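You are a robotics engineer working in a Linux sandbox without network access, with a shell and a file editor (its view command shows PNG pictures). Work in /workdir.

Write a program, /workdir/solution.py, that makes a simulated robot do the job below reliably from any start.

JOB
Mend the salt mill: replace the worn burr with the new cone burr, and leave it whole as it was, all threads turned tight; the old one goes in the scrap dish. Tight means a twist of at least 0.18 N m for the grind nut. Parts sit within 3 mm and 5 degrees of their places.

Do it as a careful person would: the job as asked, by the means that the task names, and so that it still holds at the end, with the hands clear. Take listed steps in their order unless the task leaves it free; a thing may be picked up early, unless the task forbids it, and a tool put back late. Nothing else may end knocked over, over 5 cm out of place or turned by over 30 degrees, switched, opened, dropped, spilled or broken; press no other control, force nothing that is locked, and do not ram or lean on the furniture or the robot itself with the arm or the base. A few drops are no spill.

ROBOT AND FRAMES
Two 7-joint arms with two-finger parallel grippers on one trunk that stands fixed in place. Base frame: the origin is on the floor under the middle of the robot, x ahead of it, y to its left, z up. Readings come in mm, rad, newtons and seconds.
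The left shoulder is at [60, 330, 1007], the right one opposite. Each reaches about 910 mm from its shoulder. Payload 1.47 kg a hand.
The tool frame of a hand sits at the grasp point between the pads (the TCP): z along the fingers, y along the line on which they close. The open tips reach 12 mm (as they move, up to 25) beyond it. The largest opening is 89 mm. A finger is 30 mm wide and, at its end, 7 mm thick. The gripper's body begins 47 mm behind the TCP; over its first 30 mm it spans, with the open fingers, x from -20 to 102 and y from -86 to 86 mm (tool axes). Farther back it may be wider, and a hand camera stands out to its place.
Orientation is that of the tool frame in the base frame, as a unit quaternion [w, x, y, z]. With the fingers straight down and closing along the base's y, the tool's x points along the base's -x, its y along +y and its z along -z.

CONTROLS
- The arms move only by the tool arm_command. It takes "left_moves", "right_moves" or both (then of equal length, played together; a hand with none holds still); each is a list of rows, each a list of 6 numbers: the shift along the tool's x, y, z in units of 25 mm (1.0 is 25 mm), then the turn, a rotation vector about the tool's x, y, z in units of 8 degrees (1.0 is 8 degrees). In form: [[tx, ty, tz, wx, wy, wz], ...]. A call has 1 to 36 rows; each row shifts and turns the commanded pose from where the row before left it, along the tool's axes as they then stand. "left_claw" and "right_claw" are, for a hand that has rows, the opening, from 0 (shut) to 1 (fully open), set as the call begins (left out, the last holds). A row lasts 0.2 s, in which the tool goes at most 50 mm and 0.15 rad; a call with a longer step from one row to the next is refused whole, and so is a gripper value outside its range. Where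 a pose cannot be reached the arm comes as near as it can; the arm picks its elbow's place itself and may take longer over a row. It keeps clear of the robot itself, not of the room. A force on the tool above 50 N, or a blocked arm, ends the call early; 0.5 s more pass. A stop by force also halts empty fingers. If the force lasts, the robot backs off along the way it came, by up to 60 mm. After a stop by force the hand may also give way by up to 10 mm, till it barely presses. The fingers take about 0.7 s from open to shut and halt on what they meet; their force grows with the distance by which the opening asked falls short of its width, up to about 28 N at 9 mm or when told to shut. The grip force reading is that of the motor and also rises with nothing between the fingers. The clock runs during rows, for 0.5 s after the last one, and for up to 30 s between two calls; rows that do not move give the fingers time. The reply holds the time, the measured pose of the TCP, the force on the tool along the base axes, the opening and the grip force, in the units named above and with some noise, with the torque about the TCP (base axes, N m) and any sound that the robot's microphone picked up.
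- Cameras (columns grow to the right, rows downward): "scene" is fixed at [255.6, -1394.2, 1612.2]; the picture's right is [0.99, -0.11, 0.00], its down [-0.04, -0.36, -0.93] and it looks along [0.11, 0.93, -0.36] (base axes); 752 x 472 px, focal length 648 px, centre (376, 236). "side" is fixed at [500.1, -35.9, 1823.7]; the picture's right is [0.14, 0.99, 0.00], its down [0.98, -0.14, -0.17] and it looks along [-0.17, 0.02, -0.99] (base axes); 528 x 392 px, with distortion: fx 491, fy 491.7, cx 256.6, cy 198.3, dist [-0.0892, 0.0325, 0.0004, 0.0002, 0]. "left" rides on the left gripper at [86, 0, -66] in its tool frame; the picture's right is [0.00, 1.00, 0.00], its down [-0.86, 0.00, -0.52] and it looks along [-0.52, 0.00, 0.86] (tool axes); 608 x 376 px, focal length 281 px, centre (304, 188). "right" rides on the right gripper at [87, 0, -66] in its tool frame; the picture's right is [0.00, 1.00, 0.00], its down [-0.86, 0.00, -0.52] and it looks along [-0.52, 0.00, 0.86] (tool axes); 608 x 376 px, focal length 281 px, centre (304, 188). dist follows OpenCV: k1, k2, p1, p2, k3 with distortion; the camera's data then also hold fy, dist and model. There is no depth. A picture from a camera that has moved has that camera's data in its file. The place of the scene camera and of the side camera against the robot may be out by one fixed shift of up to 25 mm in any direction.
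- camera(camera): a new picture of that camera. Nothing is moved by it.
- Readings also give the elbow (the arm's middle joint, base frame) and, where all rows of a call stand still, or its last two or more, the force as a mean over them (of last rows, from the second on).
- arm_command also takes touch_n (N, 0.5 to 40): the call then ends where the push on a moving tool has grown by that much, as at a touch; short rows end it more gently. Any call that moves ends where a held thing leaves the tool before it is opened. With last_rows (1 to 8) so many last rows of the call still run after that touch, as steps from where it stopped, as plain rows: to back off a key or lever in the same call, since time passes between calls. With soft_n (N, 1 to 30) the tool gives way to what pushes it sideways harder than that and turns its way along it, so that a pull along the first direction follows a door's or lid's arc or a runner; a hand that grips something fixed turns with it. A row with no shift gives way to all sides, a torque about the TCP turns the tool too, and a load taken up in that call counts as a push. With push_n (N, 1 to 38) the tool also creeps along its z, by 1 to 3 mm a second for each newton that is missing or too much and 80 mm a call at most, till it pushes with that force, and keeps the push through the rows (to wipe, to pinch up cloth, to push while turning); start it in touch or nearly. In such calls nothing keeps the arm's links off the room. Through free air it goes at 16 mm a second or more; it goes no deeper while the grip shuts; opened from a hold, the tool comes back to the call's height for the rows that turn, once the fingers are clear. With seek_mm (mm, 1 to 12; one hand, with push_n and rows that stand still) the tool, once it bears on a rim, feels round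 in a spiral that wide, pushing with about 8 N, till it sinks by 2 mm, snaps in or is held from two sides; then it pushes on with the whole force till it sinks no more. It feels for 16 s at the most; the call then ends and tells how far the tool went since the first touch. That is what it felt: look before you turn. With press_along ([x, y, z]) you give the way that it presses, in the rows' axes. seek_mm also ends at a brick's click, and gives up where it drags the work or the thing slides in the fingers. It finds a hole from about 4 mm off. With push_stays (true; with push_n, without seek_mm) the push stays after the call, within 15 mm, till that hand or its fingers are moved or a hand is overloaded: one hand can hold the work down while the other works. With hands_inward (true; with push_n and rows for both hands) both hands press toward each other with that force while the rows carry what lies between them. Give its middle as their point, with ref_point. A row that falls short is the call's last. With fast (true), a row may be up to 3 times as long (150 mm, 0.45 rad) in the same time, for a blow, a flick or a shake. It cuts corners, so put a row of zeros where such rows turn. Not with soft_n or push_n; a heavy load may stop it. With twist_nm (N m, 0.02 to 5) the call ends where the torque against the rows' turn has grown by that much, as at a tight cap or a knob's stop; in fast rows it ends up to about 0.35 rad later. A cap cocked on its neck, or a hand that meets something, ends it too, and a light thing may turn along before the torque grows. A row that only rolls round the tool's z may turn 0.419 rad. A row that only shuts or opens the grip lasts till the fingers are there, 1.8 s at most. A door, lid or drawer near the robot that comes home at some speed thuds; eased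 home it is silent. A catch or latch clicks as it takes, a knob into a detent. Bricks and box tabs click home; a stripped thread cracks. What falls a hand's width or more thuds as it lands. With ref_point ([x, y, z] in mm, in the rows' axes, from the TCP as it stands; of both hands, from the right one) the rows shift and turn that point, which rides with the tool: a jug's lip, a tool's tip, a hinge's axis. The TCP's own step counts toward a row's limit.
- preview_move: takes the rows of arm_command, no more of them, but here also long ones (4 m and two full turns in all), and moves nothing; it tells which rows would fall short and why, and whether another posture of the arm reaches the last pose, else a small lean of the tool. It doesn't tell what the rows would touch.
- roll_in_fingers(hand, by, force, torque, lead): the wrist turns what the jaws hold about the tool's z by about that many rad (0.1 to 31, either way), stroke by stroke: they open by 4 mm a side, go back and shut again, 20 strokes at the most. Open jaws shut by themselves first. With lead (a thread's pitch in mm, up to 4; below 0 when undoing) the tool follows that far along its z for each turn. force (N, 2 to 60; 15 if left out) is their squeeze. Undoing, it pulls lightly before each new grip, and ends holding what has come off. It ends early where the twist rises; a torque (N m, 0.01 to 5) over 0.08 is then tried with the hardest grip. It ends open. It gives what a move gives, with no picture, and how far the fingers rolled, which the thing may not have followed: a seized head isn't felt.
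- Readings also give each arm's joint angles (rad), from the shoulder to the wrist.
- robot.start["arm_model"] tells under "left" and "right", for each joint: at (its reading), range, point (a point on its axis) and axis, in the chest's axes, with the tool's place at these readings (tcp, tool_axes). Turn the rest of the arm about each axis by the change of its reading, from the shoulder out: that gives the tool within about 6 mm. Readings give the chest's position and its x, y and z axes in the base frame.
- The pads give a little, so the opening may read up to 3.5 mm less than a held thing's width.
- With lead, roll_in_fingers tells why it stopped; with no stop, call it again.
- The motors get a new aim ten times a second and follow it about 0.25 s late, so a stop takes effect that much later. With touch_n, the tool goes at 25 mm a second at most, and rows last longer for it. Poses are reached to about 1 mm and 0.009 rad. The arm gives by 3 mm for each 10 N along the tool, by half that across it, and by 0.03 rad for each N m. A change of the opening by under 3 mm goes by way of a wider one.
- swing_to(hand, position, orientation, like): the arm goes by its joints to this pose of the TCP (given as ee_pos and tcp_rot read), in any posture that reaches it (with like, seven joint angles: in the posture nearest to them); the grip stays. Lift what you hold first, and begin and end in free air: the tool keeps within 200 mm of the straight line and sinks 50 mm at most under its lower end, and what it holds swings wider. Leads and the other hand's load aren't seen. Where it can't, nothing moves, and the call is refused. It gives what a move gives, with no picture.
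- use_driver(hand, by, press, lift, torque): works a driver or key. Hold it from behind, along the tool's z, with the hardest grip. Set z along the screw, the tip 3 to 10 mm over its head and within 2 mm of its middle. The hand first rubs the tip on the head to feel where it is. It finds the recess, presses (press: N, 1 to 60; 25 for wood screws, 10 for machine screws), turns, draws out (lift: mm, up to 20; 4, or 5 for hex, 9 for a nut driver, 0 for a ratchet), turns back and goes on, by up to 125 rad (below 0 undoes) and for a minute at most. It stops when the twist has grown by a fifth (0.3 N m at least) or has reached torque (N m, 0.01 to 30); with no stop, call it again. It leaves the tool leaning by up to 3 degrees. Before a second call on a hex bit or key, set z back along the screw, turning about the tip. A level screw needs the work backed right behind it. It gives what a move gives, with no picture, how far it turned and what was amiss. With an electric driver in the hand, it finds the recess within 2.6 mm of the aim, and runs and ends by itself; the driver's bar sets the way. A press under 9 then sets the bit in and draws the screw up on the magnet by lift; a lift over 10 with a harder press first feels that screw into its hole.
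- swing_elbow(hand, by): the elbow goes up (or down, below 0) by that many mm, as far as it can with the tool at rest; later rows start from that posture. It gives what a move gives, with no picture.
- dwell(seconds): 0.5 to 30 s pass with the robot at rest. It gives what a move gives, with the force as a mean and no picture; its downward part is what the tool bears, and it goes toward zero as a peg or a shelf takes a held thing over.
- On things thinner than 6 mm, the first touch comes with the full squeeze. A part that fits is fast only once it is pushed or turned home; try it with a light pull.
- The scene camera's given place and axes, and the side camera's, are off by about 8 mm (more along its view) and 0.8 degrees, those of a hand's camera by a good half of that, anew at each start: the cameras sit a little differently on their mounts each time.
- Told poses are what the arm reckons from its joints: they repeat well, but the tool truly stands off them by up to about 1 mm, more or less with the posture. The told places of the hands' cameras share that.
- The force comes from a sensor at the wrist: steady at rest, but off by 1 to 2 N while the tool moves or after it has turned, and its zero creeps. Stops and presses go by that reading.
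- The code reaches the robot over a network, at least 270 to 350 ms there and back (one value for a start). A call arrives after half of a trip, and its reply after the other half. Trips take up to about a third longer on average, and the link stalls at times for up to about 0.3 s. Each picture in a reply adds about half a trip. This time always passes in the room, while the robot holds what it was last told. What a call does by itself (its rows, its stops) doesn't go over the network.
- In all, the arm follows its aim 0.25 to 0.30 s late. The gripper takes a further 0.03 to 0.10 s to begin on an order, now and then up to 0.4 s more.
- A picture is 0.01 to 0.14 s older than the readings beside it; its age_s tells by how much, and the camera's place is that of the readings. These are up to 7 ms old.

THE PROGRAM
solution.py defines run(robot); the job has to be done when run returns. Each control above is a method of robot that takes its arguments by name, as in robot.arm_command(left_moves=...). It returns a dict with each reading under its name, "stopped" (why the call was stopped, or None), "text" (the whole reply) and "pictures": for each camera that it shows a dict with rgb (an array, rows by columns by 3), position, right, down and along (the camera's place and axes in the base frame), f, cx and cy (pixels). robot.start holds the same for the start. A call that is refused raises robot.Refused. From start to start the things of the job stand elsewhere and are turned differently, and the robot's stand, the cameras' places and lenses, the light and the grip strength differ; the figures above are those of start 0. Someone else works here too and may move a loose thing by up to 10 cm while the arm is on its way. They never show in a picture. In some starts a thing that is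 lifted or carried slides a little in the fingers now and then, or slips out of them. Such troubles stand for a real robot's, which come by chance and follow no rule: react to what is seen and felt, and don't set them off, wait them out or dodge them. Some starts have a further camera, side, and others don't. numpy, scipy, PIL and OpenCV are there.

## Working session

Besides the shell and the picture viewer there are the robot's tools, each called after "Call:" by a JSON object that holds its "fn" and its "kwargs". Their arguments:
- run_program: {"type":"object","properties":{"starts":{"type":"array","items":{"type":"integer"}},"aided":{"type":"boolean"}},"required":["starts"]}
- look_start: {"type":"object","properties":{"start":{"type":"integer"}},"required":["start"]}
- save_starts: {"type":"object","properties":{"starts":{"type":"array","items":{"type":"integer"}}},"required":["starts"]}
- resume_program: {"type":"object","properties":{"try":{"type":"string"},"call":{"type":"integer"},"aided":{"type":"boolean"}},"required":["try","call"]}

Start 0 reads:
time: 0.0
left_ee_pos: [356.1, 163.3, 1193.1]
left_tcp_rot: [0.0, 0.0, 1.0, 0.0]
left_contact_force: [0.0, 0.0, 0.0]
left_ft_torque: [0.0, 0.0, 0.0]
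left_grip_width: 88.7
left_gripper_force: 0.0
left_joint angles: [1.131, -0.426, -0.422, 1.749, -0.175, 1.782, -2.435]
left_elbow: [46.9, 409.1, 1294.0]
right_ee_pos: [347.2, -181.4, 1240.6]
right_tcp_rot: [0.001, 0.0, 1.0, 0.002]
right_contact_force: [0.0, 0.0, 0.0]
right_ft_torque: [0.0, 0.0, 0.0]
right_grip_width: 88.7
right_gripper_force: 0.2
right_joint angles: [1.267, -0.428, -0.503, 1.573, -0.215, 1.937, -2.416]
right_elbow: [60.0, -414.0, 1292.9]
chest position: [-0.1, 0.1, 1007.1]
chest axes: [[1.0, -0.0002, 0.0], [0.0002, 1.0, 0.0], [0.0, 0.0, 1.0]]
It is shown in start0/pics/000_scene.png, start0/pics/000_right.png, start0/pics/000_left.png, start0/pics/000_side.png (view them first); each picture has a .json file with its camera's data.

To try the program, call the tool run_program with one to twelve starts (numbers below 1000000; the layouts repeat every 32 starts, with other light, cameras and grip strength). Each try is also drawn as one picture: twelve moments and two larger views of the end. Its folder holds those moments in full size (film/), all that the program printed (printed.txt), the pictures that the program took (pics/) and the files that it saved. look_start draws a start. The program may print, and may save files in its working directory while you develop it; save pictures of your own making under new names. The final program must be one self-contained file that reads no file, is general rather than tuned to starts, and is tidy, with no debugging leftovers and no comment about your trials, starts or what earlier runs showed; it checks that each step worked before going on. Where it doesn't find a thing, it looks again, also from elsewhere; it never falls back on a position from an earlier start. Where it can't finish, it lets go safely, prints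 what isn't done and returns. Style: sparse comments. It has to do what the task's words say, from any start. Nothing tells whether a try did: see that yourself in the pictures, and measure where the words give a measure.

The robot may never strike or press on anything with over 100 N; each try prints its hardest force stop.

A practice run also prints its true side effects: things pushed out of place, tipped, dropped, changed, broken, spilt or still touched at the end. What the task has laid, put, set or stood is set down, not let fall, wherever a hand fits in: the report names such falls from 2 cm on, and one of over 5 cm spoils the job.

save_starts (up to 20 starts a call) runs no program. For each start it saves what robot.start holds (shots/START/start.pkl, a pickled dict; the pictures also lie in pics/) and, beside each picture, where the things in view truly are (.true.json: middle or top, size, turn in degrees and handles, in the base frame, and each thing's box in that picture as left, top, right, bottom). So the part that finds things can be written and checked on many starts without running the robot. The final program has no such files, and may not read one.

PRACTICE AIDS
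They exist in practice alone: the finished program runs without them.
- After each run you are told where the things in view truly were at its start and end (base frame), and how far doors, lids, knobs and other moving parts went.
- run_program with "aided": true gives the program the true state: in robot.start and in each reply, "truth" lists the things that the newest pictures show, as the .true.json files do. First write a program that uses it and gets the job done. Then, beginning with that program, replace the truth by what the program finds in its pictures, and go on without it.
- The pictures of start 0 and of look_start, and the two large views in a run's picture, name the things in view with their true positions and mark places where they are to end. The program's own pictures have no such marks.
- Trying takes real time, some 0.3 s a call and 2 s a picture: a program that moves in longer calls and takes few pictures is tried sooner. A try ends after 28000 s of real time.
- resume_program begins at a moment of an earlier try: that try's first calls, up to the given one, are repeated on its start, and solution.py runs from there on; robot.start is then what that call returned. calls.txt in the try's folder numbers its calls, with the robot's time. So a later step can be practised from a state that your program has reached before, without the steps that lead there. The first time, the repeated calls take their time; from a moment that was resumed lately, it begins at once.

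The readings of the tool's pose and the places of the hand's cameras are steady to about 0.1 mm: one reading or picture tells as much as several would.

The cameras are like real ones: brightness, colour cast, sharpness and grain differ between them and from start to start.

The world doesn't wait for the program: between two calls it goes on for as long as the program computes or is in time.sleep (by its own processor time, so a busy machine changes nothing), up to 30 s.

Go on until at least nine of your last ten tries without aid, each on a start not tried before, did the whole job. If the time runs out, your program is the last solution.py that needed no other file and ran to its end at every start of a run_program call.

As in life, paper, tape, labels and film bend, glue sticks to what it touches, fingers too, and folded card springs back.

```bash
cd /workdir && ls -laR . | head -50 && cat start0/pics/*.json
```

```text
.:
total 16
drwxr-xr-x  4 agent agent 4096 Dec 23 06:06 .
drwxr-xr-x 22 root  root  4096 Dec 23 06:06 ..
drwxr-xr-x  2 agent agent 4096 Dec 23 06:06 pics
drwxr-xr-x  3 agent agent 4096 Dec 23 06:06 start0

./pics:
total 8
drwxr-xr-x 2 agent agent 4096 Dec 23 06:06 .
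drwxr-xr-x 4 agent agent 4096 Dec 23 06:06 ..

./start0:
total 12
drwxr-xr-x 3 agent agent 4096 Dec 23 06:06 .
drwxr-xr-x 4 agent agent 4096 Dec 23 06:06 ..
drwxr-xr-x 2 agent agent 4096 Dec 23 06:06 pics

./start0/pics:
total 1284
drwxr-xr-x 2 agent agent   4096 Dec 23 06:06 .
drwxr-xr-x 3 agent agent   4096 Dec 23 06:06 ..
-rw-r--r-- 1 agent agent    192 Jan  1  1970 000_left.json
-rw-r--r-- 1 agent agent 299393 Jan  1  1970 000_left.png
-rw-r--r-- 1 agent agent    191 Jan  1  1970 000_right.json
-rw-r--r-- 1 agent agent 260806 Jan  1  1970 000_right.png
-rw-r--r-- 1 agent agent    197 Jan  1  1970 000_scene.json
-rw-r--r-- 1 agent agent 422089 Jan  1  1970 000_scene.png
-rw-r--r-- 1 agent agent    273 Jan  1  1970 000_side.json
-rw-r--r-- 1 agent agent 295891 Jan  1  1970 000_side.png
{"position": [269.6, 163.5, 1258.9], "right": [-0.0008, 1.0, 0.0004], "down": [0.8558, 0.0004, 0.5172], "along": [0.5172, 0.0007, -0.8558], "f": 280.8, "cx": 304.0, "cy": 188.0, "age_s": 0.04}{"position": [260.4, -181.6, 1306.2], "right": [0.001, 1.0, 0.0044], "down": [0.855, -0.0031, 0.5186], "along": [0.5187, 0.0032, -0.855], "f": 280.8, "cx": 304.0, "cy": 188.0, "age_s": 0.023}{"position": [255.6, -1394.2, 1612.2], "right": [0.9935, -0.1137, 0.0], "down": [-0.0411, -0.3591, -0.9324], "along": [0.106, 0.9263, -0.3615], "f": 648.4, "cx": 376.0, "cy": 236.0, "age_s": 0.038}{"position": [500.1, -35.9, 1823.7], "right": [0.1379, 0.9904, 0.0], "down": [0.9762, -0.1359, -0.1689], "along": [-0.1672, 0.0233, -0.9856], "f": 491.0, "cx": 256.6, "cy": 198.3, "fy": 491.7, "dist": [-0.0892, 0.0325, 0.0004, 0.0002, 0], "model": "radial", "age_s": 0.048}
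```

View /workdir/start0/pics/000_scene.png

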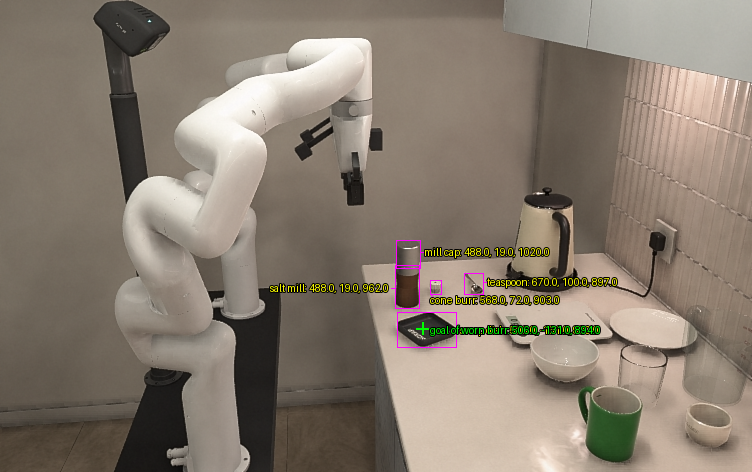

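View /workdir/start0/pics/000_right.png

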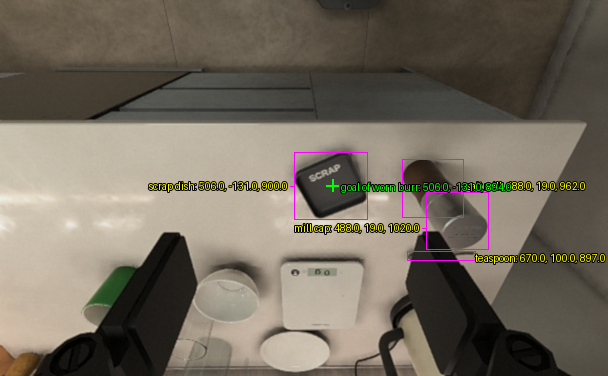

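View /workdir/start0/pics/000_left.png

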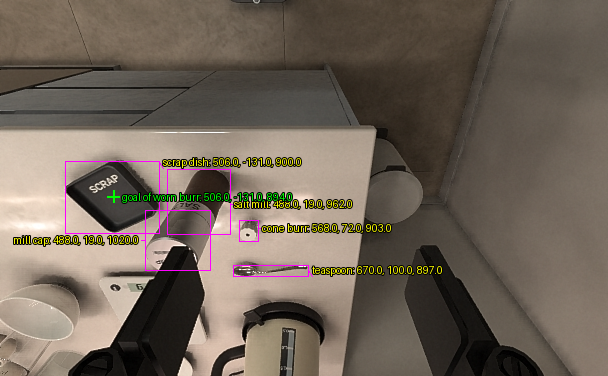

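View /workdir/start0/pics/000_side.png

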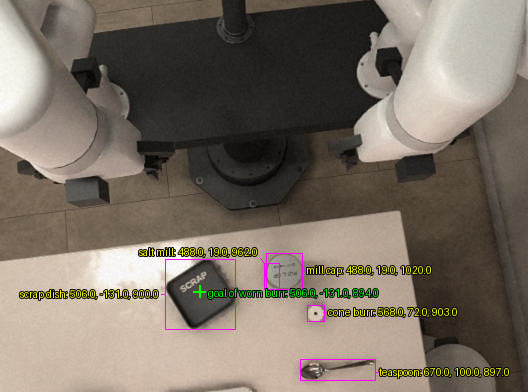

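Call:
{"fn": "save_starts", "kwargs": {"starts": [0,1,2,3,4,5,6,7,8,9,10,11,12,13,14,15,16,17,18,19]}}

```text
shots/0: start.pkl, pics/000_scene.true.json, pics/000_right.true.json, pics/000_left.true.json, pics/000_side.true.json
shots/1: start.pkl, pics/000_scene.true.json, pics/000_right.true.json, pics/000_left.true.json, pics/000_side.true.json
shots/2: start.pkl, pics/000_scene.true.json, pics/000_right.true.json, pics/000_left.true.json, pics/000_side.true.json
shots/3: start.pkl, pics/000_scene.true.json, pics/000_right.true.json, pics/000_left.true.json, pics/000_side.true.json
shots/4: start.pkl, pics/000_scene.true.json, pics/000_right.true.json, pics/000_left.true.json, pics/000_side.true.json
shots/5: start.pkl, pics/000_scene.true.json, pics/000_right.true.json, pics/000_left.true.json, pics/000_side.true.json
shots/6: start.pkl, pics/000_scene.true.json, pics/000_right.true.json, pics/000_left.true.json, pics/000_side.true.json
shots/7: start.pkl, pics/000_scene.true.json, pics/000_right.true.json, pics/000_left.true.json, pics/000_side.true.json
shots/8: start.pkl, pics/000_scene.true.json, pics/000_right.true.json, pics/000_left.true.json, pics/000_side.true.json
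shots/9: start.pkl, pics/000_scene.true.json, pics/000_right.true.json, pics/000_left.true.json, pics/000_side.true.json
shots/10: start.pkl, pics/000_scene.true.json, pics/000_right.true.json, pics/000_left.true.json, pics/000_side.true.json
shots/11: start.pkl, pics/000_scene.true.json, pics/000_right.true.json, pics/000_left.true.json, pics/000_side.true.json
shots/12: start.pkl, pics/000_scene.true.json, pics/000_right.true.json, pics/000_left.true.json, pics/000_side.true.json
shots/13: start.pkl, pics/000_scene.true.json, pics/000_right.true.json, pics/000_left.true.json, pics/000_side.true.json
shots/14: start.pkl, pics/000_scene.true.json, pics/000_right.true.json, pics/000_left.true.json, pics/000_side.true.json
shots/15: start.pkl, pics/000_scene.true.json, pics/000_right.true.json, pics/000_left.true.json, pics/000_side.true.json
shots/16: start.pkl, pics/000_scene.true.json, pics/000_right.true.json, pics/000_left.true.json, pics/000_side.true.json
shots/17: start.pkl, pics/000_scene.true.json, pics/000_right.true.json, pics/000_left.true.json, pics/000_side.true.json
shots/18: start.pkl, pics/000_scene.true.json, pics/000_right.true.json, pics/000_left.true.json, pics/000_side.true.json
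shots/19: start.pkl, pics/000_scene.true.json, pics/000_right.true.json, pics/000_left.true.json, pics/000_side.true.json
```

```bash
cd /workdir && ls -la . shots shots/0 shots/0/pics; nproc; free -g; python3 -c "import cv2, scipy, numpy; print(cv2.__version__, scipy.__version__, numpy.__version__)"; pip list 2>/dev/null
```

```text
.:
total 20
drwxr-xr-x  5 agent agent 4096 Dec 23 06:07 .
drwxr-xr-x 22 root  root  4096 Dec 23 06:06 ..
drwxr-xr-x  2 agent agent 4096 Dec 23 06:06 pics
drwxr-xr-x 22 agent agent 4096 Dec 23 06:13 shots
drwxr-xr-x  3 agent agent 4096 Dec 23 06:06 start0

shots:
total 88
drwxr-xr-x 22 agent agent 4096 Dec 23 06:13 .
drwxr-xr-x  5 agent agent 4096 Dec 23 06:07 ..
drwxr-xr-x  3 agent agent 4096 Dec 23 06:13 0
drwxr-xr-x  3 agent agent 4096 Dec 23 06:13 1
drwxr-xr-x  3 agent agent 4096 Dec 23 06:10 10
drwxr-xr-x  3 agent agent 4096 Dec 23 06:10 11
drwxr-xr-x  3 agent agent 4096 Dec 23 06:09 12
drwxr-xr-x  3 agent agent 4096 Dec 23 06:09 13
drwxr-xr-x  3 agent agent 4096 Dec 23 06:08 14
drwxr-xr-x  3 agent agent 4096 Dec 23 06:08 15
drwxr-xr-x  3 agent agent 4096 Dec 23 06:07 16
drwxr-xr-x  3 agent agent 4096 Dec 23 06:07 17
drwxr-xr-x  3 agent agent 4096 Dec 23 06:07 18
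drwxr-xr-x  3 agent agent 4096 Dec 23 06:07 19
drwxr-xr-x  3 agent agent 4096 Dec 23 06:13 2
drwxr-xr-x  3 agent agent 4096 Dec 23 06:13 3
drwxr-xr-x  3 agent agent 4096 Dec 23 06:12 4
drwxr-xr-x  3 agent agent 4096 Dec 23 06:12 5
drwxr-xr-x  3 agent agent 4096 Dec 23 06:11 6
drwxr-xr-x  3 agent agent 4096 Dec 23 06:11 7
drwxr-xr-x  3 agent agent 4096 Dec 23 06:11 8
drwxr-xr-x  3 agent agent 4096 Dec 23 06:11 9

shots/0:
total 3004
drwxr-xr-x  3 agent agent    4096 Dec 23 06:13 .
drwxr-xr-x 22 agent agent    4096 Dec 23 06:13 ..
drwxr-xr-x  2 agent agent    4096 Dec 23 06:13 pics
-rw-r--r--  1 agent agent 3062579 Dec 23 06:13 start.pkl

shots/0/pics:
total 1324
drwxr-xr-x 2 agent agent   4096 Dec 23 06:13 .
drwxr-xr-x 3 agent agent   4096 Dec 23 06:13 ..
-rw-r--r-- 1 agent agent    192 Jan  1  1970 000_left.json
-rw-r--r-- 1 agent agent 302849 Jan  1  1970 000_left.png
-rw-r--r-- 1 agent agent    993 Jan  1  1970 000_left.true.json
-rw-r--r-- 1 agent agent    191 Jan  1  1970 000_right.json
-rw-r--r-- 1 agent agent 264799 Jan  1  1970 000_right.png
-rw-r--r-- 1 agent agent    965 Jan  1  1970 000_right.true.json
-rw-r--r-- 1 agent agent    197 Jan  1  1970 000_scene.json
-rw-r--r-- 1 agent agent 434440 Jan  1  1970 000_scene.png
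-rw-r--r-- 1 agent agent    994 Jan  1  1970 000_scene.true.json
-rw-r--r-- 1 agent agent    273 Jan  1  1970 000_side.json
-rw-r--r-- 1 agent agent 303844 Jan  1  1970 000_side.png
-rw-r--r-- 1 agent agent    994 Jan  1  1970 000_side.true.json
2
               total        used        free      shared  buff/cache   available
Mem:               3           0           3           0           0           3
Swap:              0           0           0
4.12.0 1.16.1 2.3.5
```

```bash
cd /workdir && cat shots/0/pics/000_scene.true.json; echo; python3 -c "
import pickle
s=pickle.load(open('shots/0/start.pkl','rb'))
for k,v in s.items():
    if k=='pictures':
        for c,p in v.items(): print(c,{a:(b if a!='rgb' else b.shape) for a,b in p.items()})
    else: print(k,':',v)
"
```

```text
{"time_s": 0.0, "things": [{"name": "salt mill", "centre": [488.0, 19.0, 962.0], "size": [58.0, 58.0, 144.0], "yaw": -90.0, "tilt": 0, "foot_top_z": [890.0, 1034.0], "box": [395, 265, 419, 308]}, {"name": "cone burr", "centre": [568.0, 72.0, 903.0], "size": [29.0, 29.0, 26.0], "yaw": -152.0, "tilt": 0, "foot_top_z": [890.0, 916.0], "box": [430, 280, 441, 294]}, {"name": "mill cap", "centre": [488.0, 19.0, 1020.0], "size": [56.0, 56.0, 50.0], "yaw": -90.0, "tilt": 0, "foot_top_z": [995.0, 1045.0], "box": [396, 240, 420, 268]}, {"name": "scrap", "top": [506.0, -131.0, 894.0], "size": [94.0, 94.0], "yaw": 116.0}, {"name": "scrap dish", "centre": [506.0, -131.0, 900.0], "size": [100.0, 100.0, 20.0], "yaw": 116.0, "tilt": 0, "foot_top_z": [890.0, 910.0], "box": [397, 312, 456, 347]}, {"name": "teaspoon", "centre": [670.0, 100.0, 897.0], "size": [140.0, 29.0, 14.0], "yaw": -90.0, "tilt": 0, "foot_top_z": [890.0, 904.0], "handles": [[670.0, 119.0, 897.0]], "box": [464, 273, 483, 294]}]}
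stopped : None
text : time: 0.0
left_ee_pos: [356.1, 163.3, 1193.1]
left_tcp_rot: [0.0, 0.0, 1.0, 0.0]
left_contact_force: [0.0, 0.0, 0.0]
left_ft_torque: [0.0, 0.0, 0.0]
left_grip_width: 88.7
left_gripper_force: 0.0
left_joint angles: [1.131, -0.426, -0.422, 1.749, -0.175, 1.782, -2.435]
left_elbow: [46.9, 409.1, 1294.0]
right_ee_pos: [347.2, -181.4, 1240.6]
right_tcp_rot: [0.001, 0.0, 1.0, 0.002]
right_contact_force: [0.0, 0.0, 0.0]
right_ft_torque: [0.0, 0.0, 0.0]
right_grip_width: 88.7
right_gripper_force: 0.2
right_joint angles: [1.267, -0.428, -0.503, 1.573, -0.215, 1.937, -2.416]
right_elbow: [60.0, -414.0, 1292.9]
chest position: [-0.1, 0.1, 1007.1]
chest axes: [[1.0, -0.0002, 0.0], [0.0002, 1.0, 0.0], [0.0, 0.0, 1.0]]
time : 0.0
left_ee_pos : [356.1, 163.3, 1193.1]
left_tcp_rot : [0.0, 0.0, 1.0, 0.0]
left_contact_force : [0.0, 0.0, 0.0]
left_ft_torque : [0.0, 0.0, 0.0]
left_grip_width : 88.7
left_gripper_force : 0.0
left_joint angles : [1.131, -0.426, -0.422, 1.749, -0.175, 1.782, -2.435]
left_elbow : [46.9, 409.1, 1294.0]
right_ee_pos : [347.2, -181.4, 1240.6]
right_tcp_rot : [0.001, 0.0, 1.0, 0.002]
right_contact_force : [0.0, 0.0, 0.0]
right_ft_torque : [0.0, 0.0, 0.0]
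right_grip_width : 88.7
right_gripper_force : 0.2
right_joint angles : [1.267, -0.428, -0.503, 1.573, -0.215, 1.937, -2.416]
right_elbow : [60.0, -414.0, 1292.9]
chest position : [-0.1, 0.1, 1007.1]
chest axes : [[1.0, -0.0002, 0.0], [0.0002, 1.0, 0.0], [0.0, 0.0, 1.0]]
scene {'position': array([  255.6, -1394.2,  1612.2]), 'right': array([ 0.9935, -0.1137,  0.    ]), 'down': array([-0.0411, -0.3591, -0.9324]), 'along': array([ 0.106 ,  0.9263, -0.3615]), 'f': 648.4, 'cx': 376.0, 'cy': 236.0, 'age_s': 0.038, 'rgb': (472, 752, 3)}
right {'position': array([ 260.4, -181.6, 1306.2]), 'right': array([0.001 , 1.    , 0.0044]), 'down': array([ 0.855 , -0.0031,  0.5186]), 'along': array([ 0.5187,  0.0032, -0.855 ]), 'f': 280.8, 'cx': 304.0, 'cy': 188.0, 'age_s': 0.023, 'rgb': (376, 608, 3)}
left {'position': array([ 269.6,  163.5, 1258.9]), 'right': array([-8.e-04,  1.e+00,  4.e-04]), 'down': array([8.558e-01, 4.000e-04, 5.172e-01]), 'along': array([ 5.172e-01,  7.000e-04, -8.558e-01]), 'f': 280.8, 'cx': 304.0, 'cy': 188.0, 'age_s': 0.04, 'rgb': (376, 608, 3)}
side {'position': array([ 500.1,  -35.9, 1823.7]), 'right': array([0.1379, 0.9904, 0.    ]), 'down': array([ 0.9762, -0.1359, -0.1689]), 'along': array([-0.1672,  0.0233, -0.9856]), 'f': 491.0, 'cx': 256.6, 'cy': 198.3, 'fy': 491.7, 'dist': array([-0.0892,  0.0325,  0.0004,  0.0002,  0.    ]), 'model': 'radial', 'age_s': 0.048, 'rgb': (392, 528, 3)}
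arm_model : {'left': {'at': [1.13132, -0.42534, -0.42307, 1.7483, -0.17418, 1.78181, -2.43526], 'range': [[-3.05433, 3.05433], [-2.02458, 2.05949], [-3.05433, 3.05433], [-0.05236, 3.15905], [-3.05433, 3.05433], [-1.65806, 3.10669], [-3.05433, 3.05433]], 'point': [[60.0, 330.0, 0.0], [60.0, 330.0, 0.0], [8.6, 439.4, 266.9], [46.6, 409.1, 286.6], [298.1, 212.6, 433.1], [298.1, 212.6, 433.1], [356.0, 163.3, 336.1]], 'axis': [[0.0, 0.0, -1.0], [0.905, 0.4254, 0.0], [0.1755, -0.3734, -0.9109], [0.6662, 0.7263, -0.1694], [-0.7445, 0.6339, -0.2096], [0.6483, 0.7614, 0.0001], [-0.0002, 0.0, 1.0]], 'slides': [False, False, False, False, False, False, False], 'tcp': [356.0, 163.3, 186.3], 'tool_axes': [[-1.0, -0.001, -0.0002], [-0.001, 1.0, 0.0], [0.0002, 0.0, -1.0]]}, 'right': {'at': [1.26711, -0.42848, -0.50231, 1.57307, -0.21468, 1.93766, -2.41606], 'range': [[-3.05433, 3.05433], [-2.02458, 2.05949], [-3.05433, 3.05433], [-0.05236, 3.15905], [-3.05433, 3.05433], [-1.65806, 3.10669], [-3.05433, 3.05433]], 'point': [[60.0, -330.0, 0.0], [60.0, -330.0, 0.0], [23.6, -446.2, 266.5], [60.2, -413.8, 285.6], [289.8, -232.8, 480.2], [289.8, -232.8, 480.2], [346.9, -182.1, 383.5]], 'axis': [[0.0, 0.0, 1.0], [-0.9542, 0.299, 0.0], [-0.1242, -0.3964, 0.9096], [-0.7054, 0.68, 0.2], [0.6981, 0.6177, 0.3621], [-0.6631, 0.7486, 0.0014], [0.0019, 0.0036, -1.0]], 'slides': [False, False, False, False, False, False, False], 'tcp': [347.2, -181.6, 233.7], 'tool_axes': [[-1.0, 0.0006, -0.0019], [0.0006, 1.0, 0.0036], [0.0019, 0.0036, -1.0]]}}
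```

```bash
cd /workdir && python3 -c "
import json,glob,pickle
for i in range(20):
    d={}
    for f in glob.glob(f'shots/{i}/pics/*.true.json'):
        t=json.load(open(f))
        if isinstance(t,dict): t=t.get('things',t)
        for o in t: d[o['name']]=o
    s=pickle.load(open(f'shots/{i}/start.pkl','rb'))
    print(i, s['left_ee_pos'], s['right_ee_pos'])
    for n,o in d.items(): print('   ',{k:v for k,v in o.items() if k!='box'})
"
```

```text
0 [356.1, 163.3, 1193.1] [347.2, -181.4, 1240.6]
    {'name': 'salt mill', 'centre': [488.0, 19.0, 962.0], 'size': [58.0, 58.0, 144.0], 'yaw': -90.0, 'tilt': 0, 'foot_top_z': [890.0, 1034.0]}
    {'name': 'cone burr', 'centre': [568.0, 72.0, 903.0], 'size': [29.0, 29.0, 26.0], 'yaw': -152.0, 'tilt': 0, 'foot_top_z': [890.0, 916.0]}
    {'name': 'mill cap', 'centre': [488.0, 19.0, 1020.0], 'size': [56.0, 56.0, 50.0], 'yaw': -90.0, 'tilt': 0, 'foot_top_z': [995.0, 1045.0]}
    {'name': 'scrap', 'top': [506.0, -131.0, 894.0], 'size': [94.0, 94.0], 'yaw': 116.0}
    {'name': 'scrap dish', 'centre': [506.0, -131.0, 900.0], 'size': [100.0, 100.0, 20.0], 'yaw': 116.0, 'tilt': 0, 'foot_top_z': [890.0, 910.0]}
    {'name': 'teaspoon', 'centre': [670.0, 100.0, 897.0], 'size': [140.0, 29.0, 14.0], 'yaw': -90.0, 'tilt': 0, 'foot_top_z': [890.0, 904.0], 'handles': [[670.0, 119.0, 897.0]]}
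1 [297.0, 118.8, 1272.2] [302.1, -106.6, 1280.7]
    {'name': 'salt mill', 'centre': [522.0, -60.0, 962.0], 'size': [58.0, 58.0, 144.0], 'yaw': -100.0, 'tilt': 0, 'foot_top_z': [890.0, 1034.0]}
    {'name': 'cone burr', 'centre': [502.0, 16.0, 903.0], 'size': [29.0, 29.0, 26.0], 'yaw': -121.0, 'tilt': 0, 'foot_top_z': [890.0, 916.0]}
    {'name': 'mill cap', 'centre': [522.0, -60.0, 1020.0], 'size': [56.0, 56.0, 50.0], 'yaw': -100.0, 'tilt': 0, 'foot_top_z': [995.0, 1045.0]}
    {'name': 'scrap', 'top': [465.0, 178.0, 894.0], 'size': [94.0, 94.0], 'yaw': 129.0}
    {'name': 'scrap dish', 'centre': [465.0, 178.0, 900.0], 'size': [100.0, 100.0, 20.0], 'yaw': 129.0, 'tilt': 0, 'foot_top_z': [890.0, 910.0]}
2 [320.0, 21.7, 1169.8] [328.1, -213.8, 1284.4]
    {'name': 'salt mill', 'centre': [579.0, -196.0, 962.0], 'size': [58.0, 58.0, 144.0], 'yaw': -102.0, 'tilt': 0, 'foot_top_z': [890.0, 1034.0]}
    {'name': 'cone burr', 'centre': [632.0, -56.0, 903.0], 'size': [29.0, 29.0, 26.0], 'yaw': 151.0, 'tilt': 0, 'foot_top_z': [890.0, 916.0]}
    {'name': 'mill cap', 'centre': [579.0, -196.0, 1020.0], 'size': [56.0, 56.0, 50.0], 'yaw': -102.0, 'tilt': 0, 'foot_top_z': [995.0, 1045.0]}
    {'name': 'scrap', 'top': [589.0, 56.0, 894.0], 'size': [94.0, 94.0], 'yaw': -76.0}
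    {'name': 'scrap dish', 'centre': [589.0, 56.0, 900.0], 'size': [100.0, 100.0, 20.0], 'yaw': -76.0, 'tilt': 0, 'foot_top_z': [890.0, 910.0]}
3 [374.8, 113.7, 1170.1] [347.0, -180.9, 1195.5]
    {'name': 'salt mill', 'centre': [493.0, -111.0, 962.0], 'size': [58.0, 58.0, 144.0], 'yaw': -133.0, 'tilt': 0, 'foot_top_z': [890.0, 1034.0]}
    {'name': 'cone burr', 'centre': [600.0, 5.0, 903.0], 'size': [29.0, 29.0, 26.0], 'yaw': 177.0, 'tilt': 0, 'foot_top_z': [890.0, 916.0]}
    {'name': 'mill cap', 'centre': [493.0, -111.0, 1020.0], 'size': [56.0, 56.0, 50.0], 'yaw': -133.0, 'tilt': 0, 'foot_top_z': [995.0, 1045.0]}
    {'name': 'scrap', 'top': [560.0, 130.0, 894.0], 'size': [94.0, 94.0], 'yaw': -90.0}
    {'name': 'scrap dish', 'centre': [560.0, 130.0, 900.0], 'size': [100.0, 100.0, 20.0], 'yaw': -90.0, 'tilt': 0, 'foot_top_z': [890.0, 910.0]}
    {'name': 'teaspoon', 'centre': [670.0, 50.0, 897.0], 'size': [140.0, 29.0, 14.0], 'yaw': -90.0, 'tilt': 0, 'foot_top_z': [890.0, 904.0], 'handles': [[670.0, 69.0, 897.0]]}
4 [297.0, 120.1, 1266.5] [286.6, -143.9, 1295.8]
    {'name': 'salt mill', 'centre': [655.0, -146.0, 962.0], 'size': [58.0, 58.0, 144.0], 'yaw': -60.0, 'tilt': 0, 'foot_top_z': [890.0, 1034.0]}
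    {'name': 'cone burr', 'centre': [682.0, 64.0, 903.0], 'size': [29.0, 29.0, 26.0], 'yaw': 164.0, 'tilt': 0, 'foot_top_z': [890.0, 916.0]}
    {'name': 'mill cap', 'centre': [655.0, -146.0, 1020.0], 'size': [56.0, 56.0, 50.0], 'yaw': -60.0, 'tilt': 0, 'foot_top_z': [995.0, 1045.0]}
    {'name': 'scrap', 'top': [597.0, 163.0, 894.0], 'size': [94.0, 94.0], 'yaw': -106.0}
5 [391.3, 15.3, 1190.5] [289.6, -263.5, 1223.8]
    {'name': 'salt mill', 'centre': [645.0, -245.0, 962.0], 'size': [58.0, 58.0, 144.0], 'yaw': -29.0, 'tilt': 0, 'foot_top_z': [890.0, 1034.0]}
    {'name': 'cone burr', 'centre': [635.0, -148.0, 903.0], 'size': [29.0, 29.0, 26.0], 'yaw': 179.0, 'tilt': 0, 'foot_top_z': [890.0, 916.0]}
    {'name': 'mill cap', 'centre': [645.0, -245.0, 1020.0], 'size': [56.0, 56.0, 50.0], 'yaw': -29.0, 'tilt': 0, 'foot_top_z': [995.0, 1045.0]}
    {'name': 'scrap', 'top': [616.0, 30.0, 894.0], 'size': [94.0, 94.0], 'yaw': -91.0}
    {'name': 'scrap dish', 'centre': [616.0, 30.0, 900.0], 'size': [100.0, 100.0, 20.0], 'yaw': -91.0, 'tilt': 0, 'foot_top_z': [890.0, 910.0]}
6 [384.6, 73.8, 1220.5] [333.9, -205.1, 1217.9]
    {'name': 'salt mill', 'centre': [491.0, -187.0, 962.0], 'size': [58.0, 58.0, 144.0], 'yaw': -45.0, 'tilt': 0, 'foot_top_z': [890.0, 1034.0]}
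    {'name': 'cone burr', 'centre': [499.0, 15.0, 903.0], 'size': [29.0, 29.0, 26.0], 'yaw': 9.0, 'tilt': 0, 'foot_top_z': [890.0, 916.0]}
    {'name': 'mill cap', 'centre': [491.0, -187.0, 1020.0], 'size': [56.0, 56.0, 50.0], 'yaw': -45.0, 'tilt': 0, 'foot_top_z': [995.0, 1045.0]}
    {'name': 'scrap', 'top': [483.0, 121.0, 894.0], 'size': [94.0, 94.0], 'yaw': -102.0}
    {'name': 'scrap dish', 'centre': [483.0, 121.0, 900.0], 'size': [100.0, 100.0, 20.0], 'yaw': -102.0, 'tilt': 0, 'foot_top_z': [890.0, 910.0]}
    {'name': 'teaspoon', 'centre': [620.0, 50.0, 897.0], 'size': [140.0, 29.0, 14.0], 'yaw': -90.0, 'tilt': 0, 'foot_top_z': [890.0, 904.0], 'handles': [[620.0, 69.0, 897.0]]}
    {'name': 'kettle lid', 'centre': [811.0, 65.0, 1105.0], 'handles': [[810.0, 81.0, 1128.0]], 'moves': 'turns', 'axis': [1.0, 0.0, 0.0], 'pivot': [810.0, 6.0, 1105.0], 'now': -0.0, 'shut_open': [0.0, 82.0]}
    {'name': 'kettle switch', 'centre': [713.0, 13.0, 928.0], 'handles': [[709.0, 10.0, 932.0]], 'moves': 'turns', 'axis': [0.5, -0.87, 0.0], 'pivot': [747.0, 32.0, 928.0], 'now': 0.0, 'shut_open': [0.0, 14.0]}
    {'name': 'kitchen scale tare button', 'centre': [654.0, -245.0, 909.0], 'handles': [[654.0, -245.0, 911.0]], 'moves': 'slides', 'axis': [0.0, 0.0, -1.0], 'now': -0.0, 'shut_open': [0.0, 2.0]}
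7 [380.0, 92.5, 1211.9] [283.4, -150.2, 1290.9]
    {'name': 'salt mill', 'centre': [583.0, -148.0, 962.0], 'size': [58.0, 58.0, 144.0], 'yaw': -131.0, 'tilt': 0, 'foot_top_z': [890.0, 1034.0]}
    {'name': 'cone burr', 'centre': [590.0, -53.0, 903.0], 'size': [29.0, 29.0, 26.0], 'yaw': 34.0, 'tilt': 0, 'foot_top_z': [890.0, 916.0]}
    {'name': 'mill cap', 'centre': [583.0, -148.0, 1020.0], 'size': [56.0, 56.0, 50.0], 'yaw': -131.0, 'tilt': 0, 'foot_top_z': [995.0, 1045.0]}
    {'name': 'scrap', 'top': [596.0, 119.0, 894.0], 'size': [94.0, 94.0], 'yaw': -123.0}
    {'name': 'scrap dish', 'centre': [596.0, 119.0, 900.0], 'size': [100.0, 100.0, 20.0], 'yaw': -123.0, 'tilt': 0, 'foot_top_z': [890.0, 910.0]}
8 [307.5, 89.6, 1288.2] [406.4, -277.7, 1214.9]
    {'name': 'salt mill', 'centre': [555.0, -135.0, 962.0], 'size': [58.0, 58.0, 144.0], 'yaw': -43.0, 'tilt': 0, 'foot_top_z': [890.0, 1034.0]}
    {'name': 'cone burr', 'centre': [639.0, -191.0, 903.0], 'size': [29.0, 29.0, 26.0], 'yaw': 140.0, 'tilt': 0, 'foot_top_z': [890.0, 916.0]}
    {'name': 'mill cap', 'centre': [555.0, -135.0, 1020.0], 'size': [56.0, 56.0, 50.0], 'yaw': -43.0, 'tilt': 0, 'foot_top_z': [995.0, 1045.0]}
    {'name': 'scrap', 'top': [591.0, 43.0, 894.0], 'size': [94.0, 94.0], 'yaw': 110.0}
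9 [296.6, 120.4, 1292.7] [357.5, -160.8, 1241.2]
    {'name': 'salt mill', 'centre': [472.0, -67.0, 962.0], 'size': [58.0, 58.0, 144.0], 'yaw': -108.0, 'tilt': 0, 'foot_top_z': [890.0, 1034.0]}
    {'name': 'cone burr', 'centre': [552.0, -99.0, 903.0], 'size': [29.0, 29.0, 26.0], 'yaw': -114.0, 'tilt': 0, 'foot_top_z': [890.0, 916.0]}
    {'name': 'mill cap', 'centre': [472.0, -67.0, 1020.0], 'size': [56.0, 56.0, 50.0], 'yaw': -108.0, 'tilt': 0, 'foot_top_z': [995.0, 1045.0]}
    {'name': 'scrap', 'top': [475.0, 100.0, 894.0], 'size': [94.0, 94.0], 'yaw': -95.0}
    {'name': 'scrap dish', 'centre': [475.0, 100.0, 900.0], 'size': [100.0, 100.0, 20.0], 'yaw': -95.0, 'tilt': 0, 'foot_top_z': [890.0, 910.0]}
10 [376.7, 107.6, 1215.2] [365.9, -139.6, 1237.7]
    {'name': 'salt mill', 'centre': [567.0, -67.0, 962.0], 'size': [58.0, 58.0, 144.0], 'yaw': -86.0, 'tilt': 0, 'foot_top_z': [890.0, 1034.0]}
    {'name': 'cone burr', 'centre': [448.0, 44.0, 903.0], 'size': [29.0, 29.0, 26.0], 'yaw': 112.0, 'tilt': 0, 'foot_top_z': [890.0, 916.0]}
    {'name': 'mill cap', 'centre': [567.0, -67.0, 1020.0], 'size': [56.0, 56.0, 50.0], 'yaw': -86.0, 'tilt': 0, 'foot_top_z': [995.0, 1045.0]}
    {'name': 'scrap', 'top': [553.0, 110.0, 894.0], 'size': [94.0, 94.0], 'yaw': -126.0}
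    {'name': 'scrap dish', 'centre': [553.0, 110.0, 900.0], 'size': [100.0, 100.0, 20.0], 'yaw': -126.0, 'tilt': 0, 'foot_top_z': [890.0, 910.0]}
    {'name': 'teaspoon', 'centre': [670.0, 50.0, 897.0], 'size': [140.0, 29.0, 14.0], 'yaw': -90.0, 'tilt': 0, 'foot_top_z': [890.0, 904.0], 'handles': [[670.0, 69.0, 897.0]]}
11 [385.7, 67.4, 1170.2] [314.3, -233.9, 1212.9]
    {'name': 'salt mill', 'centre': [582.0, -149.0, 962.0], 'size': [58.0, 58.0, 144.0], 'yaw': -70.0, 'tilt': 0, 'foot_top_z': [890.0, 1034.0]}
    {'name': 'cone burr', 'centre': [692.0, -158.0, 903.0], 'size': [29.0, 29.0, 26.0], 'yaw': -179.0, 'tilt': 0, 'foot_top_z': [890.0, 916.0]}
    {'name': 'mill cap', 'centre': [582.0, -149.0, 1020.0], 'size': [56.0, 56.0, 50.0], 'yaw': -70.0, 'tilt': 0, 'foot_top_z': [995.0, 1045.0]}
    {'name': 'scrap', 'top': [608.0, -30.0, 894.0], 'size': [94.0, 94.0], 'yaw': -65.0}
    {'name': 'scrap dish', 'centre': [608.0, -30.0, 900.0], 'size': [100.0, 100.0, 20.0], 'yaw': -65.0, 'tilt': 0, 'foot_top_z': [890.0, 910.0]}
12 [318.9, 28.1, 1170.2] [308.6, -241.3, 1202.8]
    {'name': 'salt mill', 'centre': [542.0, -132.0, 962.0], 'size': [58.0, 58.0, 144.0], 'yaw': -28.0, 'tilt': 0, 'foot_top_z': [890.0, 1034.0]}
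    {'name': 'cone burr', 'centre': [536.0, -210.0, 903.0], 'size': [29.0, 29.0, 26.0], 'yaw': 27.0, 'tilt': 0, 'foot_top_z': [890.0, 916.0]}
    {'name': 'mill cap', 'centre': [542.0, -132.0, 1020.0], 'size': [56.0, 56.0, 50.0], 'yaw': -28.0, 'tilt': 0, 'foot_top_z': [995.0, 1045.0]}
    {'name': 'scrap', 'top': [594.0, -7.0, 894.0], 'size': [94.0, 94.0], 'yaw': -119.0}
    {'name': 'scrap dish', 'centre': [594.0, -7.0, 900.0], 'size': [100.0, 100.0, 20.0], 'yaw': -119.0, 'tilt': 0, 'foot_top_z': [890.0, 910.0]}
13 [309.4, 81.7, 1288.3] [334.3, -203.3, 1251.2]
    {'name': 'salt mill', 'centre': [599.0, -155.0, 962.0], 'size': [58.0, 58.0, 144.0], 'yaw': -107.0, 'tilt': 0, 'foot_top_z': [890.0, 1034.0]}
    {'name': 'cone burr', 'centre': [564.0, -52.0, 903.0], 'size': [29.0, 29.0, 26.0], 'yaw': 138.0, 'tilt': 0, 'foot_top_z': [890.0, 916.0]}
    {'name': 'mill cap', 'centre': [599.0, -155.0, 1020.0], 'size': [56.0, 56.0, 50.0], 'yaw': -107.0, 'tilt': 0, 'foot_top_z': [995.0, 1045.0]}
    {'name': 'scrap', 'top': [631.0, 46.0, 894.0], 'size': [94.0, 94.0], 'yaw': -82.0}
14 [318.5, 37.6, 1170.0] [302.3, -248.7, 1200.9]
    {'name': 'salt mill', 'centre': [607.0, -246.0, 962.0], 'size': [58.0, 58.0, 144.0], 'yaw': -121.0, 'tilt': 0, 'foot_top_z': [890.0, 1034.0]}
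    {'name': 'cone burr', 'centre': [720.0, -55.0, 903.0], 'size': [29.0, 29.0, 26.0], 'yaw': -43.0, 'tilt': 0, 'foot_top_z': [890.0, 916.0]}
    {'name': 'mill cap', 'centre': [607.0, -246.0, 1020.0], 'size': [56.0, 56.0, 50.0], 'yaw': -121.0, 'tilt': 0, 'foot_top_z': [995.0, 1045.0]}
    {'name': 'scrap', 'top': [608.0, -33.0, 894.0], 'size': [94.0, 94.0], 'yaw': 24.0}
    {'name': 'scrap dish', 'centre': [608.0, -33.0, 900.0], 'size': [100.0, 100.0, 20.0], 'yaw': 24.0, 'tilt': 0, 'foot_top_z': [890.0, 910.0]}
15 [307.9, 88.4, 1258.8] [342.6, -190.7, 1221.2]
    {'name': 'salt mill', 'centre': [517.0, -112.0, 962.0], 'size': [58.0, 58.0, 144.0], 'yaw': -58.0, 'tilt': 0, 'foot_top_z': [890.0, 1034.0]}
    {'name': 'cone burr', 'centre': [571.0, -31.0, 903.0], 'size': [29.0, 29.0, 26.0], 'yaw': -68.0, 'tilt': 0, 'foot_top_z': [890.0, 916.0]}
    {'name': 'mill cap', 'centre': [517.0, -112.0, 1020.0], 'size': [56.0, 56.0, 50.0], 'yaw': -58.0, 'tilt': 0, 'foot_top_z': [995.0, 1045.0]}
    {'name': 'scrap', 'top': [512.0, 167.0, 894.0], 'size': [94.0, 94.0], 'yaw': -65.0}
    {'name': 'scrap dish', 'centre': [512.0, 167.0, 900.0], 'size': [100.0, 100.0, 20.0], 'yaw': -65.0, 'tilt': 0, 'foot_top_z': [890.0, 910.0]}
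16 [319.2, 27.7, 1170.1] [293.6, -258.6, 1248.6]
    {'name': 'salt mill', 'centre': [631.0, -219.0, 962.0], 'size': [58.0, 58.0, 144.0], 'yaw': -160.0, 'tilt': 0, 'foot_top_z': [890.0, 1034.0]}
    {'name': 'cone burr', 'centre': [556.0, -161.0, 903.0], 'size': [29.0, 29.0, 26.0], 'yaw': 66.0, 'tilt': 0, 'foot_top_z': [890.0, 916.0]}
    {'name': 'mill cap', 'centre': [631.0, -219.0, 1020.0], 'size': [56.0, 56.0, 50.0], 'yaw': -160.0, 'tilt': 0, 'foot_top_z': [995.0, 1045.0]}
    {'name': 'scrap', 'top': [600.0, 11.0, 894.0], 'size': [94.0, 94.0], 'yaw': -109.0}
    {'name': 'scrap dish', 'centre': [600.0, 11.0, 900.0], 'size': [100.0, 100.0, 20.0], 'yaw': -109.0, 'tilt': 0, 'foot_top_z': [890.0, 910.0]}
17 [368.4, 132.0, 1202.4] [342.7, -190.0, 1273.8]
    {'name': 'salt mill', 'centre': [609.0, -82.0, 962.0], 'size': [58.0, 58.0, 144.0], 'yaw': -136.0, 'tilt': 0, 'foot_top_z': [890.0, 1034.0]}
    {'name': 'cone burr', 'centre': [681.0, -208.0, 903.0], 'size': [29.0, 29.0, 26.0], 'yaw': -97.0, 'tilt': 0, 'foot_top_z': [890.0, 916.0]}
    {'name': 'mill cap', 'centre': [609.0, -82.0, 1020.0], 'size': [56.0, 56.0, 50.0], 'yaw': -136.0, 'tilt': 0, 'foot_top_z': [995.0, 1045.0]}
    {'name': 'scrap', 'top': [558.0, 93.0, 894.0], 'size': [94.0, 94.0], 'yaw': -128.0}
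    {'name': 'scrap dish', 'centre': [558.0, 93.0, 900.0], 'size': [100.0, 100.0, 20.0], 'yaw': -128.0, 'tilt': 0, 'foot_top_z': [890.0, 910.0]}
18 [382.0, 86.9, 1170.3] [326.3, -216.4, 1253.9]
    {'name': 'salt mill', 'centre': [499.0, -78.0, 962.0], 'size': [58.0, 58.0, 144.0], 'yaw': -121.0, 'tilt': 0, 'foot_top_z': [890.0, 1034.0]}
    {'name': 'cone burr', 'centre': [616.0, -58.0, 903.0], 'size': [29.0, 29.0, 26.0], 'yaw': -142.0, 'tilt': 0, 'foot_top_z': [890.0, 916.0]}
    {'name': 'mill cap', 'centre': [499.0, -78.0, 1020.0], 'size': [56.0, 56.0, 50.0], 'yaw': -121.0, 'tilt': 0, 'foot_top_z': [995.0, 1045.0]}
    {'name': 'scrap', 'top': [503.0, 96.0, 894.0], 'size': [94.0, 94.0], 'yaw': -114.0}
    {'name': 'scrap dish', 'centre': [503.0, 96.0, 900.0], 'size': [100.0, 100.0, 20.0], 'yaw': -114.0, 'tilt': 0, 'foot_top_z': [890.0, 910.0]}
    {'name': 'teaspoon', 'centre': [670.0, 50.0, 897.0], 'size': [140.0, 29.0, 14.0], 'yaw': -90.0, 'tilt': 0, 'foot_top_z': [890.0, 904.0], 'handles': [[670.0, 69.0, 897.0]]}
19 [339.1, 196.1, 1261.0] [360.0, -154.2, 1262.8]
    {'name': 'salt mill', 'centre': [576.0, -21.0, 962.0], 'size': [58.0, 58.0, 144.0], 'yaw': -98.0, 'tilt': 0, 'foot_top_z': [890.0, 1034.0]}
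    {'name': 'cone burr', 'centre': [693.0, 72.0, 903.0], 'size': [29.0, 29.0, 26.0], 'yaw': 6.0, 'tilt': 0, 'foot_top_z': [890.0, 916.0]}
    {'name': 'mill cap', 'centre': [576.0, -21.0, 1020.0], 'size': [56.0, 56.0, 50.0], 'yaw': -98.0, 'tilt': 0, 'foot_top_z': [995.0, 1045.0]}
    {'name': 'scrap', 'top': [581.0, 148.0, 894.0], 'size': [94.0, 94.0], 'yaw': -177.0}
    {'name': 'scrap dish', 'centre': [581.0, 148.0, 900.0], 'size': [100.0, 100.0, 20.0], 'yaw': -177.0, 'tilt': 0, 'foot_top_z': [890.0, 910.0]}
```

Call:
{"fn": "save_starts", "kwargs": {"starts": [20,21,22,23,24,25,26,27,28,29,30,31]}}

```text
shots/20: start.pkl, pics/000_scene.true.json, pics/000_right.true.json, pics/000_left.true.json, pics/000_side.true.json
shots/21: start.pkl, pics/000_scene.true.json, pics/000_right.true.json, pics/000_left.true.json, pics/000_side.true.json
shots/22: start.pkl, pics/000_scene.true.json, pics/000_right.true.json, pics/000_left.true.json, pics/000_side.true.json
shots/23: start.pkl, pics/000_scene.true.json, pics/000_right.true.json, pics/000_left.true.json, pics/000_side.true.json
shots/24: start.pkl, pics/000_scene.true.json, pics/000_right.true.json, pics/000_left.true.json, pics/000_side.true.json
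shots/25: start.pkl, pics/000_scene.true.json, pics/000_right.true.json, pics/000_left.true.json, pics/000_side.true.json
shots/26: start.pkl, pics/000_scene.true.json, pics/000_right.true.json, pics/000_left.true.json, pics/000_side.true.json
shots/27: start.pkl, pics/000_scene.true.json, pics/000_right.true.json, pics/000_left.true.json, pics/000_side.true.json
shots/28: start.pkl, pics/000_scene.true.json, pics/000_right.true.json, pics/000_left.true.json, pics/000_side.true.json
shots/29: start.pkl, pics/000_scene.true.json, pics/000_right.true.json, pics/000_left.true.json, pics/000_side.true.json
shots/30: start.pkl, pics/000_scene.true.json, pics/000_right.true.json, pics/000_left.true.json, pics/000_side.true.json
shots/31: start.pkl, pics/000_scene.true.json, pics/000_right.true.json, pics/000_left.true.json, pics/000_side.true.json
```

```bash
cd /workdir && mkdir -p v && cat > montage.py <<'E'
import sys,cv2,numpy as np
def montage(files,out,cols=3,scale=1.0,labels=None):
    ims=[]
    for i,f in enumerate(files):
        im=cv2.imread(f) if isinstance(f,str) else f
        if im is None: continue
        if scale!=1: im=cv2.resize(im,None,fx=scale,fy=scale,interpolation=cv2.INTER_AREA if scale<1 else cv2.INTER_CUBIC)
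        im=im.copy()
        lab=labels[i] if labels else (f[-32:] if isinstance(f,str) else str(i))
        cv2.putText(im,lab,(3,12),cv2.FONT_HERSHEY_SIMPLEX,0.42,(0,255,255),1)
        ims.append(im)
    h=max(i.shape[0] for i in ims); w=max(i.shape[1] for i in ims)
    rows=(len(ims)+cols-1)//cols
    M=np.zeros((rows*h,cols*w,3),np.uint8)
    for k,im in enumerate(ims):
        r,c=divmod(k,cols); M[r*h:r*h+im.shape[0],c*w:c*w+im.shape[1]]=im
    cv2.imwrite(out,M)
if __name__=='__main__':
    montage(sys.argv[4:],sys.argv[1],int(sys.argv[2]),float(sys.argv[3]))
E
python3 montage.py v/m1.png 3 0.85 shots/{0,1,2,3,4,5,6,7,8,9,10,11}/pics/000_scene.png
python3 montage.py v/m2.png 3 1 shots/{0,1,2,3,4,5,6,7,8,9,10,11}/pics/000_right.png
python3 -c "
import cv2
im=cv2.imread('shots/0/pics/000_side.png'); cv2.imwrite('v/a.png',cv2.resize(im[230:350,160:350],None,fx=6,fy=6,interpolation=cv2.INTER_CUBIC))
im=cv2.imread('shots/0/pics/000_left.png'); cv2.imwrite('v/b.png',cv2.resize(im[150:300,60:300],None,fx=5,fy=5,interpolation=cv2.INTER_CUBIC))
"
```

```text
(no output)
```

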